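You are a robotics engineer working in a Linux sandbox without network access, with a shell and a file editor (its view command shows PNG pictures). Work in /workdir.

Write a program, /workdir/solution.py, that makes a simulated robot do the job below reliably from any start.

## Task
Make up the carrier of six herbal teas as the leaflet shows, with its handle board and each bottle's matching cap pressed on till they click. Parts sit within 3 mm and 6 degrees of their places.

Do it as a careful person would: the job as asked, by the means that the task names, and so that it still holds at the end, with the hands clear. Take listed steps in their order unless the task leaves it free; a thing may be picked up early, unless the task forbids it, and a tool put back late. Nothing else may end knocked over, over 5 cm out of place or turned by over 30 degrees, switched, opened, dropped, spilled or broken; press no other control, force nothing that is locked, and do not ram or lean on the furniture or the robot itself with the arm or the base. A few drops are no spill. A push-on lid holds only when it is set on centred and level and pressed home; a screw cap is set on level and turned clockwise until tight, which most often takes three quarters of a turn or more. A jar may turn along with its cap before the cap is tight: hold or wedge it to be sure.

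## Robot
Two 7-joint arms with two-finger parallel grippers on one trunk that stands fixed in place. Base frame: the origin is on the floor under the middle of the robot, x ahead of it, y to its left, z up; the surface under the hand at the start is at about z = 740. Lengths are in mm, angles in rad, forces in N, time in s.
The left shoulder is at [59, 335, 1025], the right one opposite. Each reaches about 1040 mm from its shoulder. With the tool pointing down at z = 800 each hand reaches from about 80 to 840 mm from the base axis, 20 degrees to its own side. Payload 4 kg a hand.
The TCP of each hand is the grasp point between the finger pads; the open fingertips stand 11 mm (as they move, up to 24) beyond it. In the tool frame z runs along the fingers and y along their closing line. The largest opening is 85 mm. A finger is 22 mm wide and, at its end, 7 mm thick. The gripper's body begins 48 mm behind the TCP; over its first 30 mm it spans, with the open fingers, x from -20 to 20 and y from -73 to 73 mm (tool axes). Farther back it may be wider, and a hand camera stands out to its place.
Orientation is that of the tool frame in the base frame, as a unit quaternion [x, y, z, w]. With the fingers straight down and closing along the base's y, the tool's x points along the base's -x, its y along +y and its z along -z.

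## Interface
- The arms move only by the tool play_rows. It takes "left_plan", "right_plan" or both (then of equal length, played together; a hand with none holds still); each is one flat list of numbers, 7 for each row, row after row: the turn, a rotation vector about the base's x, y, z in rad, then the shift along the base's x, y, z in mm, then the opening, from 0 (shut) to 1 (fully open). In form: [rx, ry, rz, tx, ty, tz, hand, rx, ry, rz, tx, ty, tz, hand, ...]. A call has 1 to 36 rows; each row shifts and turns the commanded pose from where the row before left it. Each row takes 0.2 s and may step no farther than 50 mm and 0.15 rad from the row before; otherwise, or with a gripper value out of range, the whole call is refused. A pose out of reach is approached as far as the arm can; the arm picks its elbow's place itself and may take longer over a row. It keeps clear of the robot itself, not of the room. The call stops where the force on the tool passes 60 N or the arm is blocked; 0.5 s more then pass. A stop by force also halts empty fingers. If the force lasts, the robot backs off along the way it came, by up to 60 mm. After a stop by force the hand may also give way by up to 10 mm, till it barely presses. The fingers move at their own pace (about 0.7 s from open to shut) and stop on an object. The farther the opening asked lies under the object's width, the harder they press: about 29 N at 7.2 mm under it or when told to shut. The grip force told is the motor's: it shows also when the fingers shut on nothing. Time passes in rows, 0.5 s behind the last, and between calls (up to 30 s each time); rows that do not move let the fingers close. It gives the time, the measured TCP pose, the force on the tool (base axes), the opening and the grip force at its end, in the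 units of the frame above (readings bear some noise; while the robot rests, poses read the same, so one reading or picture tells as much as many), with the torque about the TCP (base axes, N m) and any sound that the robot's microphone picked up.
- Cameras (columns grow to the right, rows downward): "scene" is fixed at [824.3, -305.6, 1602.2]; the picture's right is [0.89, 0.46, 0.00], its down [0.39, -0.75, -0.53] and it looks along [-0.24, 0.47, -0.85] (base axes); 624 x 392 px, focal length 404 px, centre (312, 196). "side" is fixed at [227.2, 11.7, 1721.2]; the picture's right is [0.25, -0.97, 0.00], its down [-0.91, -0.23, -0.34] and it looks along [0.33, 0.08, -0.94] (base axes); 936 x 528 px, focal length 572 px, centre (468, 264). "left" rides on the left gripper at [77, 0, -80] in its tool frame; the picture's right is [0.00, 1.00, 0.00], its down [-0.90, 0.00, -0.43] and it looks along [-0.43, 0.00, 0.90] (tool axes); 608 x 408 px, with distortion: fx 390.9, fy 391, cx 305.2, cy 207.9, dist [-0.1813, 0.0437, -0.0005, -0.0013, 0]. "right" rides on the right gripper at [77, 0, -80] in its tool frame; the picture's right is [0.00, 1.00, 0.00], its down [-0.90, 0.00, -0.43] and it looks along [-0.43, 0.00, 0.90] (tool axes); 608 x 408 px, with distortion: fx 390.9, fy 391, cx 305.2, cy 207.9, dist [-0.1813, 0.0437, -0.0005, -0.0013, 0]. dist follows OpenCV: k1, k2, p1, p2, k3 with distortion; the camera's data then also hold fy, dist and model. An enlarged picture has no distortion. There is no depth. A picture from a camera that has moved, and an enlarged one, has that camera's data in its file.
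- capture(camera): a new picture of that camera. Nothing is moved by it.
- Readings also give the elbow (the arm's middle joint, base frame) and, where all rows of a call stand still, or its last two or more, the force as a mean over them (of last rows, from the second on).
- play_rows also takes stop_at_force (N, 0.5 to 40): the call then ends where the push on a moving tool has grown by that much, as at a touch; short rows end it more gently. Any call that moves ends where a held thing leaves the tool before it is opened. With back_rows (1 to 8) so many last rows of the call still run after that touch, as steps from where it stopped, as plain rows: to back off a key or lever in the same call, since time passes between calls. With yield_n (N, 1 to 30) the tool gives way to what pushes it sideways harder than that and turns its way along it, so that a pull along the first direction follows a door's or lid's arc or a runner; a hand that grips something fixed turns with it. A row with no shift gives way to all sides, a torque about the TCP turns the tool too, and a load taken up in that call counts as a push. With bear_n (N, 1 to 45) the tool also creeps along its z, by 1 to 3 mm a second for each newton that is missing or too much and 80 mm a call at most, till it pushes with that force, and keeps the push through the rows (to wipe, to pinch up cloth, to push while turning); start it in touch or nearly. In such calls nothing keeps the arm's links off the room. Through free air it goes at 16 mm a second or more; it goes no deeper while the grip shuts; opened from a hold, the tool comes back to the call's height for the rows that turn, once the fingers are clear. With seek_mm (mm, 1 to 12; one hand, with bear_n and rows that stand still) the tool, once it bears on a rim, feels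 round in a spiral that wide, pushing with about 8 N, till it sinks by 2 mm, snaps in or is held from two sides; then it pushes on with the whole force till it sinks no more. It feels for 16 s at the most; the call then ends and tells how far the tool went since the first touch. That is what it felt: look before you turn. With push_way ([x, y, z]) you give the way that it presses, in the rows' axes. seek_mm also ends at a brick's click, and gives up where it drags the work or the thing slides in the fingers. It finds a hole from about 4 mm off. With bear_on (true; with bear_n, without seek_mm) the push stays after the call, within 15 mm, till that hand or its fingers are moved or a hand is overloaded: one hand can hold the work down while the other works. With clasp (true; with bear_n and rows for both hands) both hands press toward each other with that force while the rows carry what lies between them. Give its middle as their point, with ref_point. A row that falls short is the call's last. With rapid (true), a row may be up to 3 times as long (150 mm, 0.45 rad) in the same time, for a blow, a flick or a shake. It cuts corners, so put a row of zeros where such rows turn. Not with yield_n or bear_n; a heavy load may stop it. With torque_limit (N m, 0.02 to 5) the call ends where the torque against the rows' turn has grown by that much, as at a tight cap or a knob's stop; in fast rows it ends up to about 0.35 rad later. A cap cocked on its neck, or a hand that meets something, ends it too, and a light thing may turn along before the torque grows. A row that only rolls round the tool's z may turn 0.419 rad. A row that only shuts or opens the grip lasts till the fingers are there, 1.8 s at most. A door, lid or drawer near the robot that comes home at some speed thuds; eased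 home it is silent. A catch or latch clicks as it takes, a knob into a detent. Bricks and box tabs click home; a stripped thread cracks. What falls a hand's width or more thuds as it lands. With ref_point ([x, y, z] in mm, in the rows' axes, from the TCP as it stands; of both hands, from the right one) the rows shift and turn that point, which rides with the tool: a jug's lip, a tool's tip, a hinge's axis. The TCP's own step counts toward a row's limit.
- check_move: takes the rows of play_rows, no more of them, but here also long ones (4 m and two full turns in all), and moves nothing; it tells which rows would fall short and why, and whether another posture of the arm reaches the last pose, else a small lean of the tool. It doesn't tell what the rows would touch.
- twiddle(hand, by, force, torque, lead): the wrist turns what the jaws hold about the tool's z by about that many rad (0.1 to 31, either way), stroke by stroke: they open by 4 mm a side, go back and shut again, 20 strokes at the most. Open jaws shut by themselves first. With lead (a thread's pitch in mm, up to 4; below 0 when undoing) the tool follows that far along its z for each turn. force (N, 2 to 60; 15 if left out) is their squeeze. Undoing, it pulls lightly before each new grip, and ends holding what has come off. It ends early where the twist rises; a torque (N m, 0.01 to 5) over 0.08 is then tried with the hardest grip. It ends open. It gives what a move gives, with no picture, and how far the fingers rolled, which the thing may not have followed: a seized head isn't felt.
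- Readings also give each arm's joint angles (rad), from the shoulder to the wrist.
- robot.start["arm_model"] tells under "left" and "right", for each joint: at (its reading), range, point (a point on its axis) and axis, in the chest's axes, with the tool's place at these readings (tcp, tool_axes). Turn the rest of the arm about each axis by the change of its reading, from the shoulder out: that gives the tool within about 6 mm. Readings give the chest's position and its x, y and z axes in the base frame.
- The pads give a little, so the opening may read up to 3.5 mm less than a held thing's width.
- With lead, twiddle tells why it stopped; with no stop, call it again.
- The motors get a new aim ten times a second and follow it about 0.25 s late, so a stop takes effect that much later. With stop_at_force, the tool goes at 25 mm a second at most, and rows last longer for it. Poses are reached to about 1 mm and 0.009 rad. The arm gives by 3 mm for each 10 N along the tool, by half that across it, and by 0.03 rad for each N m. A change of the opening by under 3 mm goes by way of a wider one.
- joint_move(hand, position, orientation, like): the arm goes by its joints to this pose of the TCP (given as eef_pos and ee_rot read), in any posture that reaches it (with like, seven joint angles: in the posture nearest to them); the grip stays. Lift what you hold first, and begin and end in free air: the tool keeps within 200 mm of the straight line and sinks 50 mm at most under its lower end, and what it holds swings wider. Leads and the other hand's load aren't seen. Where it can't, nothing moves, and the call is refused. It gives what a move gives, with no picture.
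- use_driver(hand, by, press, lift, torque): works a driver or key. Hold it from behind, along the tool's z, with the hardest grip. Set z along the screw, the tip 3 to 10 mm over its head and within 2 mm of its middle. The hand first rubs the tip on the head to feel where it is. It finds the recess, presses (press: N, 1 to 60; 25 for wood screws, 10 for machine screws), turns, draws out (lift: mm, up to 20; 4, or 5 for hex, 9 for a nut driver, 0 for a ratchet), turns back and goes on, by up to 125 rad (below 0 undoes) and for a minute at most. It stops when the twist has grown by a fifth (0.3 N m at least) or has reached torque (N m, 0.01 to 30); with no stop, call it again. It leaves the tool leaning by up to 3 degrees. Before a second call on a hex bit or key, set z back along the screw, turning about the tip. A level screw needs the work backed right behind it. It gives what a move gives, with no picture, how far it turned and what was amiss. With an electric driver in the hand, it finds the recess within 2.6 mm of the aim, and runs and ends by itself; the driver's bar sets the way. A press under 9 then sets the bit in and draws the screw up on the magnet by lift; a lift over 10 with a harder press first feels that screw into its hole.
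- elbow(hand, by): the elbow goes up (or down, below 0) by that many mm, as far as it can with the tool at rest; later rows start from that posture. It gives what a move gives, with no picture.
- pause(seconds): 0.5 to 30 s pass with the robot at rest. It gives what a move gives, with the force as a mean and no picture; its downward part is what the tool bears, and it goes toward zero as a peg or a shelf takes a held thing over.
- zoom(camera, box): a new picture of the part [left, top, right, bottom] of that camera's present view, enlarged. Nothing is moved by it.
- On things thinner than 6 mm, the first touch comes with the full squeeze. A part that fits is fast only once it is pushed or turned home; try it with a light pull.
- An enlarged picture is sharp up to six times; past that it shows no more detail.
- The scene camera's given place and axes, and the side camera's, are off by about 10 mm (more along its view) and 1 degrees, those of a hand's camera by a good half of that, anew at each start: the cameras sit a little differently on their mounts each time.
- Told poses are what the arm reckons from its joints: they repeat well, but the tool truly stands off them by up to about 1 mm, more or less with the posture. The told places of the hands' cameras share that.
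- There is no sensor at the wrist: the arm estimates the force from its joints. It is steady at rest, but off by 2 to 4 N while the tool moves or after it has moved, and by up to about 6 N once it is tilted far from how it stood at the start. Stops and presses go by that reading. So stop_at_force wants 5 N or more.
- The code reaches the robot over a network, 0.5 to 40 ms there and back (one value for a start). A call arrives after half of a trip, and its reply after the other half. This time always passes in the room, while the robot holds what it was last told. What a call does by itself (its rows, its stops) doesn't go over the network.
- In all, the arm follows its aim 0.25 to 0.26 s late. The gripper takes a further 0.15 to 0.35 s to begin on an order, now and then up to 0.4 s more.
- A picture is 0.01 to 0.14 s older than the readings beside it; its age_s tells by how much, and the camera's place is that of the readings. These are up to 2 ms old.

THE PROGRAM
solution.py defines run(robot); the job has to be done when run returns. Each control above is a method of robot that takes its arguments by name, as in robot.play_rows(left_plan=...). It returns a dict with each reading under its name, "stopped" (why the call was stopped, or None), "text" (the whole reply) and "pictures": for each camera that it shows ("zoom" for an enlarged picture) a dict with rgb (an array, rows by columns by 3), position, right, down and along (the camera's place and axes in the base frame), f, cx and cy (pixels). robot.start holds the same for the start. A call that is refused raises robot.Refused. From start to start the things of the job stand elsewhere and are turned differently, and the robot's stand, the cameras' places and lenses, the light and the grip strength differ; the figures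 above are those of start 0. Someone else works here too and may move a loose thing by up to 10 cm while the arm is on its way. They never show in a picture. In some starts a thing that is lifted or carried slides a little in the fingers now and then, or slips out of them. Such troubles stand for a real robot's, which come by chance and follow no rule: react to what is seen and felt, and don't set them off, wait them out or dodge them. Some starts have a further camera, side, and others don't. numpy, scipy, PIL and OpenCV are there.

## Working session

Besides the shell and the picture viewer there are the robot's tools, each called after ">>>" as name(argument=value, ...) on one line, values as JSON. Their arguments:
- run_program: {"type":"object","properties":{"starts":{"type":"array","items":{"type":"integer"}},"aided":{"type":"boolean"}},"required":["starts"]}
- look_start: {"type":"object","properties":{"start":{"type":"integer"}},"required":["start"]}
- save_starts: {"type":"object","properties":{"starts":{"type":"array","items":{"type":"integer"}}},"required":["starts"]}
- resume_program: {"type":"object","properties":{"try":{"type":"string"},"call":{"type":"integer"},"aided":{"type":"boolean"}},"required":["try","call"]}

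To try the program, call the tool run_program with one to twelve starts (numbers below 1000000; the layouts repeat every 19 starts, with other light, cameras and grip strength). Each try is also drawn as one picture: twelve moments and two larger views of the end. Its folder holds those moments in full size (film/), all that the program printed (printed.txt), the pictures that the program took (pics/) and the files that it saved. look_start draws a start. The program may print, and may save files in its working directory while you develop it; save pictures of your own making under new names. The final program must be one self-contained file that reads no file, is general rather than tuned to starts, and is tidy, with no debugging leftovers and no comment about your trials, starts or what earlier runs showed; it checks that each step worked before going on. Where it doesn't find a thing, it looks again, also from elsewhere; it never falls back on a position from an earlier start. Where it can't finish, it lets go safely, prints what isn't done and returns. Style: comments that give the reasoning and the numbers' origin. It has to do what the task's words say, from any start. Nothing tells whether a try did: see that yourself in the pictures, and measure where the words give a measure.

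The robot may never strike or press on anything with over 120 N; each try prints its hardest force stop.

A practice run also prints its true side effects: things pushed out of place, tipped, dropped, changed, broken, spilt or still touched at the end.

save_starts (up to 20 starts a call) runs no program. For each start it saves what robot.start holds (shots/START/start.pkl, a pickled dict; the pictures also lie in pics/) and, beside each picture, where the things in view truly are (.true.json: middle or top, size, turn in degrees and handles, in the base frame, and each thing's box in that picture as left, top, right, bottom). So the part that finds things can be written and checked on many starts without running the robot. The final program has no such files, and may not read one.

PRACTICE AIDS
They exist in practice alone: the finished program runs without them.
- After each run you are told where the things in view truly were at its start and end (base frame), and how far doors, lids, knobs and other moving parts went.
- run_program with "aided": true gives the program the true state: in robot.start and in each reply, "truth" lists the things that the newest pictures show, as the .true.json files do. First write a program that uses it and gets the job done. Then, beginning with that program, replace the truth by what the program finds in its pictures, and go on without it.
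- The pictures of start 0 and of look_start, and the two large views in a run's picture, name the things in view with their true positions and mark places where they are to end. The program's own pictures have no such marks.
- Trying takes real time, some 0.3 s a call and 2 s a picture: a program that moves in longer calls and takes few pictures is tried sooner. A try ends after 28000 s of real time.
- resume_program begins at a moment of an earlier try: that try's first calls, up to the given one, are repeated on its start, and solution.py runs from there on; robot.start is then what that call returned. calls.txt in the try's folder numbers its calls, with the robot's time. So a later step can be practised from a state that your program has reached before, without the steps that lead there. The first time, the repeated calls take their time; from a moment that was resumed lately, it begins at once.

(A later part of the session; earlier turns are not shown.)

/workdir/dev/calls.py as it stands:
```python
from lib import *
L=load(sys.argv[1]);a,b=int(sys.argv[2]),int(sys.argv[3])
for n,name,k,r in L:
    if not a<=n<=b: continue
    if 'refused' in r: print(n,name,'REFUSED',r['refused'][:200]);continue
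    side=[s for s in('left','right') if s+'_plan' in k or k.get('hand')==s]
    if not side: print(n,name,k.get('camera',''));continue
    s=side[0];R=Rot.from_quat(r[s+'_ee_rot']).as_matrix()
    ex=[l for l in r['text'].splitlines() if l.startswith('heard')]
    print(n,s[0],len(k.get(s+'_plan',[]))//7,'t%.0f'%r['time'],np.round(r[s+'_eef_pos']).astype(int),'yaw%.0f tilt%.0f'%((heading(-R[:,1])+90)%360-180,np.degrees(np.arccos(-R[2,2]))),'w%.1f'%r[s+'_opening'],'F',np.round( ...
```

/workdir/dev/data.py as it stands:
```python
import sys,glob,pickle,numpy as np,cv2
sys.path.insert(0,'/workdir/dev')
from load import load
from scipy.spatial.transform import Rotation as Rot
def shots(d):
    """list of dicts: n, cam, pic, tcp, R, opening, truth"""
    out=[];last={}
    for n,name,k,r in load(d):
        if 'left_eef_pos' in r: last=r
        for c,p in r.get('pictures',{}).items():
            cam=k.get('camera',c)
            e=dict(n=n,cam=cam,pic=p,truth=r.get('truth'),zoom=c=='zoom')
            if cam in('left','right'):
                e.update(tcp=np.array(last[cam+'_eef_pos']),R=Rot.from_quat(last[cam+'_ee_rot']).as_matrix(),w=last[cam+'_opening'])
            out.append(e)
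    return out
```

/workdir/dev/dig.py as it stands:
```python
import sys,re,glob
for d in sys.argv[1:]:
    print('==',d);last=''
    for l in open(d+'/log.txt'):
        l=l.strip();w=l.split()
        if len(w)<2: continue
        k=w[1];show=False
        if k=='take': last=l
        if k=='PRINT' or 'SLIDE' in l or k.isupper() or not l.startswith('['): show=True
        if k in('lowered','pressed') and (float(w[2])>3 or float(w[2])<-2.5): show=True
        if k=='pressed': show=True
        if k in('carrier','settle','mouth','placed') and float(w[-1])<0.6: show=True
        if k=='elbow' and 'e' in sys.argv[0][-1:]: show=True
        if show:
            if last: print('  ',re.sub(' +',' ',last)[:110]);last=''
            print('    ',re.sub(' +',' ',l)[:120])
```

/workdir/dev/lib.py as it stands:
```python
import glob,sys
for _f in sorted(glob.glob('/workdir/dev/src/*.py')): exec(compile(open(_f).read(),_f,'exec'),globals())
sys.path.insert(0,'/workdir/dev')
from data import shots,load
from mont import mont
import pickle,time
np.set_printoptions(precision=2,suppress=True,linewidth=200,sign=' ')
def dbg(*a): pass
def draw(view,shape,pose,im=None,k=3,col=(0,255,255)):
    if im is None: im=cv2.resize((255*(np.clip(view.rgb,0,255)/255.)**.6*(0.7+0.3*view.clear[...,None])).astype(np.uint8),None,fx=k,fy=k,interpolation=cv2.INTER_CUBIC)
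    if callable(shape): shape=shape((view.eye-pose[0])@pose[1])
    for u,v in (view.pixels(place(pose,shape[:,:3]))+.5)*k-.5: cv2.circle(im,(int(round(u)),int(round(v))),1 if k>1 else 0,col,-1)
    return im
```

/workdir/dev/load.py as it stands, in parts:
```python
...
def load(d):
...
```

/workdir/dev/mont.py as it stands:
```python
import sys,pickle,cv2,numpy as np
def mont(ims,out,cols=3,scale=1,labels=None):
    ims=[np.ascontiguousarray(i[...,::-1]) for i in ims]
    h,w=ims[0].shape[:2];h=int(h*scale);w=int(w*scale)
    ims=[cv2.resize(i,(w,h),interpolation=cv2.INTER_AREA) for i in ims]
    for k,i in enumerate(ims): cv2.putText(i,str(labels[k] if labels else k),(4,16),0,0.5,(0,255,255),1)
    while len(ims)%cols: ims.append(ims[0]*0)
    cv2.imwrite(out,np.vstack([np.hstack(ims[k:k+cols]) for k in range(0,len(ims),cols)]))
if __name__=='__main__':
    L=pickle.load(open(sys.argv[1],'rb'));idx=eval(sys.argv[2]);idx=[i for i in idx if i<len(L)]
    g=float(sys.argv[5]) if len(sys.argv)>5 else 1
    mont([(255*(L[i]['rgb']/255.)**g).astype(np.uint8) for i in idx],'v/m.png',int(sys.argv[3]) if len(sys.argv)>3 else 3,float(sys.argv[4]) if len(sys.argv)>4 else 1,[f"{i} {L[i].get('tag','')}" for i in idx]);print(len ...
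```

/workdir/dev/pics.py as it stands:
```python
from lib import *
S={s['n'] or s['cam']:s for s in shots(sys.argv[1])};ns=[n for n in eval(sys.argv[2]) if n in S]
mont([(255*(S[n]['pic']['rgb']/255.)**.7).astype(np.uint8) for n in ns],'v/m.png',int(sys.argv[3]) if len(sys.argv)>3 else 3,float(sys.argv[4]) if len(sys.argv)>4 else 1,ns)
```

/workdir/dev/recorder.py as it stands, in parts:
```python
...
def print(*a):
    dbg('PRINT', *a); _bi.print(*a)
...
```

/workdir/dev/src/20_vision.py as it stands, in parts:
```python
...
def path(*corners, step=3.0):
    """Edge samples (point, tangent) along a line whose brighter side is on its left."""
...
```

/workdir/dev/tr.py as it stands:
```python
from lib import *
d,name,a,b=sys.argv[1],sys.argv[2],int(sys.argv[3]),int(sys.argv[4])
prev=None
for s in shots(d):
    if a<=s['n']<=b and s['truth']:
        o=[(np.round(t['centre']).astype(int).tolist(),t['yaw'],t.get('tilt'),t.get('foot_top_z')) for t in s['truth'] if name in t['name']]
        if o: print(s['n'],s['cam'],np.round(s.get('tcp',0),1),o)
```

```bash
cd /workdir; cat > dev/events.py <<'E'
from lib import *
def key(t): return t['name']
for d in sys.argv[1:]:
    print('==',d);L=load(d);last=None;ref={};known=[];held={'left':None,'right':None}
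    for n,name,k,r in L:
        if 'left_eef_pos' in r:
            last=r
            h=[l for l in r.get('text','').splitlines() if l.startswith('heard') and 'thud' in l]
            if h: print('  ',n,'t%.0f'%r['time'],h,(r['stopped'] or '')[:60])
        if name not in('capture','start') or not r.get('truth'): continue
        tops={s:(np.array(last[s+'_eef_pos']),Rot.from_quat(last[s+'_ee_rot']).as_matrix(),last[s+'_opening'],last[s+'_grasp_force']) for s in held}
        for s,(p,R,w,f) in tops.items():
            if f<8 or w<2: ref.pop(s,None);continue
            C=[(np.linalg.norm(np.array([*t['centre'][:2],t['foot_top_z'][1]])-p),i) for i,t in enumerate(r['truth']) if any(x in t['name'] for x in('tea','cap','divider','handle'))]
            if not C or min(C)[0]>45: continue
            t=r['truth'][min(C)[1]];o=(np.array(t['centre'])-p)@R
            if s not in ref: ref[s]=(o,R,o,t['name'])
            elif np.linalg.norm(o-ref[s][2])>2.4 and t['name']==ref[s][3]:
                print('  ',n,'t%.0f'%last['time'],'in hand',t['name'],'shift (grip-time world)',np.round(ref[s][1]@(o-ref[s][0]),1),'tilt',t['tilt'],'w',w);ref[s]=(ref[s][0],ref[s][1],o,t['name'])
        for t in r['truth']:
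            c=np.array(t['centre'])
            if c[2]>812 and 'handle' not in t['name'] or c[2]>831: continue
            same=[q for q in known if q[0]==t['name']]
            if any(np.linalg.norm(q[1]-c)<4 for q in same): continue
            if n>0 and not (('tea' in t['name'] and abs(c[2]-810)<2) or ('divider' in t['name'] and abs(c[2]-781)<2 and t['tilt']<3)) and (len(same)>=(2 if any(x in t['name'] for x in('tea','bottle cap','divider')) else 1)):
                print('  ',n,'t%.0f'%last['time'],'new place',t['name'],c,'yaw',t['yaw'],'tilt',t['tilt'],'L',np.round(tops['left'][0]))
            known.append((t['name'],c))
E
python dev/events.py runs/010_start* runs/009_start4
```

```text
== runs/010_start1
== runs/010_start10
   46 t77 new place handle board [ 753. -119.  829.] yaw 0.0 tilt 3 L [  531.   310.  1055.]
== runs/010_start11
   295 t426 new place green bottle cap [ 634. -133.  748.] yaw 53.0 tilt 0 L [ 654. -179.  796.]
   300 t434 new place green bottle cap [613. -98. 747.] yaw 54.0 tilt 0 L [  532.   310.  1056.]
== runs/010_start2
   77 t121 in hand handle board shift (grip-time world) [-0.5  0.3 -5. ] tilt 4 w 4.7
== runs/010_start23
== runs/010_start27
   84 t128 in hand short divider shift (grip-time world) [-0.3  0.  -5.9] tilt 1 w 4.8
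== runs/010_start3
== runs/010_start5
   57 t88 new place handle board [ 749. -203.  759.] yaw 0.0 tilt 91 L [  530.   310.  1055.]
== runs/010_start6
   73 t113 in hand handle board shift (grip-time world) [-0.3 -0.  -3.8] tilt 0 w 5.2
   130 t194 in hand handle board shift (grip-time world) [  1.1  -0.5 -10.2] tilt 3 w 4.8
== runs/010_start7
   275 t416 new place red bottle cap [ 382.   20.  748.] yaw 112.0 tilt 0 L [400.  -7. 796.]
   281 t424 new place red bottle cap [ 340.   62.  747.] yaw 113.0 tilt 0 L [  531.   308.  1056.]
== runs/010_start8
   30 t47 in hand short divider shift (grip-time world) [ 0.4  0.1 -3.2] tilt 0 w 4.8
   132 t211 in hand yellow tea bottle shift (grip-time world) [-1.4 -2.  -0.4] tilt 0 w 30.4
   247 t384 new place yellow bottle cap [421. -74. 747.] yaw 42.0 tilt 0 L [  531.   309.  1054.]
   261 t406 new place yellow bottle cap [364. -46. 747.] yaw 53.0 tilt 0 L [419. -73. 796.]
== runs/010_start9
== runs/009_start4
   29 t49 ['heard: thud'] stopped in row 18 (left hand): the held thing left the tool;
   34 t54 new place short divider [ 636.   74.  781.] yaw -77.0 tilt 90 L [  464.   310.  1045.]
```

```bash
cd /workdir
head -34 runs/010_start10/log.txt | cut -c1-200; python dev/calls.py runs/010_start10 33 40 q;python dev/calls.py runs/010_start10 307 314 q; grep -h "^\[\(163\|198\)\]" runs/010_start7/log.txt | cut -c1-200; grep -h "^\[296\]" runs/010_start23/log.txt;  grep -h "^\[54\]" runs/010_start27/log.txt; grep -h elbow runs/010_*/log.txt | head -8
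python - <<'E'
import sys;sys.path.insert(0,'dev')
from lib import *
L=[];N=[]
for r,n in((7,163),(23,296),(27,54),(8,290),(8,114),(10,16)):
    L.append([s for s in shots(f'runs/010_start{r}') if s['n']==n][0]);N.append(f'{r}:{n}')
mont([(255*(s['pic']['rgb']/255.)**.7).astype(np.uint8) for s in L],'v/m.png',3,1,N)
E
```

```text
[4] calib right 0.9965986394557823 [ 0.49  1.16 -4.05] [0.97 1.   1.03]
[8] calib left 0.9746192893401016 [-3.73  2.76 -1.91] [1.   1.   0.99]
[12] elbow [ 233.1  272.1 1404.2] [ 230.9  310.9 1409. ] [0.143, 0.419, 0.159, 1.424, -0.077, 0.873, 0.023] [-0.08  0.26  0.2 ]
[21] carrier? [698.05 109.85 741.84] 0.9416255051638976
[21] carrier? [698.9   81.92 741.7 ] 0.5527093596059113
[21] green cap? [ 801.17 -304.58  739.35] 0.91 0.54 tint 1.00 even 0.68 around 1.00
[21] divider? [749.49 -33.59 746.07] 0.7443174719810486 0.9230769230769231
[21] divider? [749.33 -73.61 746.09] 0.7429783344268799 0.96875
[21] survey [698.05 109.85 741.84] 1.6802129921897906 [('green bottle', [439.0, 335.0, 742.0]), ('green bottle', [539.0, 196.0, 742.0]), ('yellow bottle', [453.0, 232.0, 742.0]), ('yellow bottle', [74
[29] elbow [ 266.1  124.1 1327.9] [ 280.   147.9 1333.9] [0.712, 0.744, 0.202, 0.932, 0.197, 1.014, -0.661] [ 0.21 -0.46  0.15]
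[34] carrier? [698.05 109.85 741.64] 0.9125600961538461
[34] carrier? [698.85  84.17 740.88] 0.5076190476190476
[34] green cap? [ 800.98 -304.46  739.89] 0.90 0.55 tint 1.00 even 0.67 around 1.00
[34] divider? [749.19 -33.53 745.71] 0.7452424764633179 0.9437229437229437
[34] divider? [749.34 -73.52 745.85] 0.7340568900108337 0.9706546275395034
[34] survey [698.05 109.85 741.64] 1.659011085496312 [('green bottle', [439.0, 335.0, 742.0]), ('green bottle', [539.0, 196.0, 742.0]), ('yellow bottle', [453.0, 232.0, 742.0]), ('red bottle', [616.0,
[34] dot ['1.00/0.00', '1.00/0.00', '0.00/0.00', '0.08/0.92', '0.00/0.00', '0.00/0.00']
[34] take divider [749.34 -73.52 745.85] cost 5.6 yaw 0 put 2 (20, 0)
[35] PRINT Setback: the arm fell short
[37] PRINT Setback: the arm fell short
[37] PRINT Not done: step 0
[37] take divider [749.34 -73.52 745.85] cost 5.6 yaw 0 put 2 (20, 0)
[39] bottle? [796.05 -51.63 739.62] 0.56 0.44 {'yellow': 0.04, 'red': 0.0, 'green': 0.0, 'wood': 1.0, 'grey': 0.0}
[39] spot divider [749.12 -73.84 744.8 ] [-0.22 -0.33 -1.06]
[40] PRINT Setback: a move was stopped: stopped in row 3 (left hand): the arm was blocked (hand
[56] carrier? [698.07 110.09 740.86] 0.9618181818181818
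[56] carrier? [698.94  81.72 740.44] 0.5708812260536399
[56] green cap? [ 801.01 -304.67  739.4 ] 0.90 0.56 tint 1.00 even 0.64 around 1.00
[56] divider? [749.46 -33.61 744.75] 0.7593231201171875 0.953125
[56] divider? [749.46 -73.58 744.97] 0.7533194422721863 0.9947916666666666
[56] divider? [811.29 -73.61 744.99] 0.40191513299942017 0.5
[56] survey [698.07 110.09 740.86] 1.7162950583173318 [('yellow bottle', [452.0, 232.0, 742.0]), ('green bottle', [438.0, 335.0, 741.0]), ('red bottle', [738.0, 278.0, 741.0]), ('yellow bottle', [741.
[68] carrier? [698.07 109.98 740.86] 0.9085963003264418
[68] carrier? [698.88  82.27 740.47] 0.5547663551401869
33 l 5 t49 [ 443  -80 1070] yaw0 tilt0 w85.1 F [-1  2 -1] elb [  229   150  1365] q [ 0.8  0.6  0.   0.9 -0.   1.6 -0.8] 
34 capture left
35 l 9 t64 [746 -75 899] yaw-0 tilt20 w24.4 F [-3  0  4] elb [  381   106  1180] q [ 0.6  1.2  0.1  0.4  0.1  1.3 -0.6] 
36 l 2 t66 [746 -75 899] yaw-0 tilt20 w39.2 F [-1  3 -1] elb [  380   107  1181] q [ 0.6  1.2  0.1  0.4  0.1  1.3 -0.6] 
37 l 1 t67 [745 -75 902] yaw-0 tilt20 w39.2 F [-1  2  0] elb [  381   104  1176] q [ 0.6  1.2  0.1  0.3  0.1  1.3 -0.6] 
38 l 2 t68 [745 -74 907] yaw-0 tilt21 w24.1 F [ 0  1  0] elb [  376   108  1192] q [ 0.6  1.2  0.1  0.4  0.1  1.3 -0.6] 
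39 capture left
40 l 3 t70 [748 -90 896] yaw-1 tilt22 w24.1 F [-2  1  1] elb [  375   117  1205] q [ 0.6  1.1  0.1  0.5  0.   1.1 -0.6] stopped in row 3 (left hand): the arm was blocked (hand on something o
307 l 2 t474 [ 724   48  889] yaw9 tilt21 w50.1 F [-1  1 -1] elb [  345   153  1280] q [ 0.6  0.9  0.2  1.   0.1  1.  -0.7] 
308 l 6 t476 [ 724   50  958] yaw10 tilt21 w50.1 F [-2  2 -1] elb [  335   163  1296] q [ 0.6  0.9  0.2  0.9  0.1  1.1 -0.6] 
309 capture left
310 l 6 t478 [ 690 -159  915] yaw-0 tilt23 w57.1 F [-2 11  2] elb [  336    60  1193] q [ 0.8  1.2  0.2  0.4  0.1  1.3 -0.8] 
311 l 2 t480 [ 690 -156  915] yaw-0 tilt23 w72.5 F [-2  2 -2] elb [  335    61  1195] q [ 0.8  1.2  0.2  0.4  0.1  1.3 -0.8] 
312 r 2 t481 [ 480 -380 1030] yaw0 tilt15 w85.1 F [ 0  0 -2] elb [ 110 -331 1443] q [ 0.1  0.1  0.3  1.8 -0.1  0.9  0.2] 
313 r 1 t482 [ 480 -380 1030] yaw0 tilt15 w85.1 F [ 0  0 -2] elb [ 110 -331 1443] q [ 0.1  0.1  0.3  1.8 -0.1  0.9  0.2] 
314 l 13 t485 [  530   302  1056] yaw-1 tilt12 w85.1 F [ 0  1 -2] elb [  161   320  1433] q [ 0.2  0.2  0.1  1.6 -0.   1.1 -0. ] 
[163] PRINT Setback: the green bottle is not where it was
[198] PRINT Setback: the green bottle is not where it was
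[296] green cap? [ 597.19 -167.14  740.59] 0.80 1.00 tint 1.00 even 0.80 around 1.00
[296] PRINT Setback: the green cap is not where it was
[54] bottle? [703.53 -71.78 739.45] 0.58 0.59 {'yellow': 0.04, 'red': 0.0, 'green': 0.0, 'wood': 0.85, 'grey': 0.15}
[54] bottle? [785.47 -52.37 739.89] 0.50 0.43 {'yellow': 0.11, 'red': 0.0, 'green': 0.0, 'wood': 1.0, 'grey': 0.0}
[54] PRINT Setback: a bottle has been moved
[42] elbow [ 255.1 -164.9 1358.9] [ 264.9 -188.  1364. ] [0.628, 0.63, 0.284, 1.599, 0.902, 0.232, -1.274] [-0.19 -0.05 -0.01]
[51] elbow [ 185.  -594.1 1327.9] [ 205.1 -409.3 1412.1] [-0.466, 0.407, -0.175, 1.759, -0.796, 0.805, 1.616] [0.24 0.29 0.08]
[12] elbow [ 233.1  272.1 1404.2] [ 230.9  310.9 1409. ] [0.143, 0.419, 0.159, 1.424, -0.077, 0.873, 0.023] [-0.08  0.26  0.2 ]
[29] elbow [ 266.1  124.1 1327.9] [ 280.   147.9 1333.9] [0.712, 0.744, 0.202, 0.932, 0.197, 1.014, -0.661] [ 0.21 -0.46  0.15]
[90] elbow [ 203.2  304.2 1419.8] [ 203.2  304.2 1419.8] [0.222, 0.346, 0.513, 1.508, -0.286, 1.038, 0.346] [-0.17 -0.71  0.36]
[93] elbow [ 257.9  216.2 1378. ] [ 262.2  243.2 1384. ] [0.429, 0.545, 0.314, 1.3, -0.077, 0.773, -0.166] [0.06 1.4  0.6 ]
[140] elbow [ 300.9  296.9 1368.1] [ 296.   339.  1373.2] [-0.014, 0.593, 0.099, 1.395, -0.072, 1.056, 0.122] [-0.01  0.1  -0.95]
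[50] elbow [ 184.  -515.  1381.9] [ 199.  -436.8 1407.1] [-0.623, 0.436, -0.393, 1.751, -0.682, 0.752, 1.539] [ 0.38  0.1  -0.47]Traceback (most recent call last):
  File "<stdin>", line 5, in <module>
IndexError: list index out of range
```

```bash
cd /workdir && wc -l dev/src/*.py && cat dev/src/00_head.py
```

```text
   71 dev/src/00_head.py
  204 dev/src/20_vision.py
  198 dev/src/30_hand.py
  168 dev/src/40_things.py
  428 dev/src/50_job.py
 1069 total
"""Makes up the carrier of six herbal teas in the leaflet's order: two dividers,
the handle board, the yellow, red and green bottles, then their caps.

Everything is found with the hands' cameras, each first trued against its own
fingers. A part is looked at again just before it is gripped, and the carrier
just before a part goes in. Parts are lowered by touch and checked by eye.
Lengths are in mm; yaw and tilt in degrees. A pose is (place, axes as columns).
"""
import copy

import cv2
import numpy as np
from scipy.spatial.transform import Rotation as Rot

UP = np.array([0.0, 0.0, 1.0])
TABLE = 740.0   # height of the worktop
WALL = 494.0    # y of the wall at the robot's left


class Setback(Exception):
    """A step did not go as meant; the job looks again and tries anew."""


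# ---------------------------------------------------------------- poses

def spin(yaw):
    return Rot.from_euler('z', yaw, degrees=True).as_matrix()


def tool(yaw, tilt):
    """Tool axes: fingers down, camera on the far side, turned by yaw about the
    vertical, the wrist leaning back by tilt about the closing line."""
    return spin(yaw) @ Rot.from_euler('xy', [180, -tilt], degrees=True).as_matrix()


def turn(vector):
    return Rot.from_rotvec(vector).as_matrix()


def rotvec(axes):
    return Rot.from_matrix(axes).as_rotvec()


def heading(vector):
    return np.degrees(np.arctan2(vector[1], vector[0]))


def place(pose, points):
    return pose[0] + np.asarray(points, float) @ pose[1].T


def join(outer, inner):
    return place(outer, inner[0]), outer[1] @ inner[1]


def undo(pose):
    return -pose[0] @ pose[1], pose[1].T


def at(x, y, z, yaw=0.0):
    return np.array([x, y, z], float), spin(yaw)


def raised(pose, height):
    return pose[0] + height * UP, pose[1]


def lattice(*spans):
    """All combinations of (limit, step) ranges; a 0 stands for no move."""
    axes = [np.arange(-s[0], s[0] + 1e-6, s[1]) if s else [0.0] for s in spans]
    return np.stack(np.meshgrid(*axes), -1).reshape(-1, len(spans))
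```

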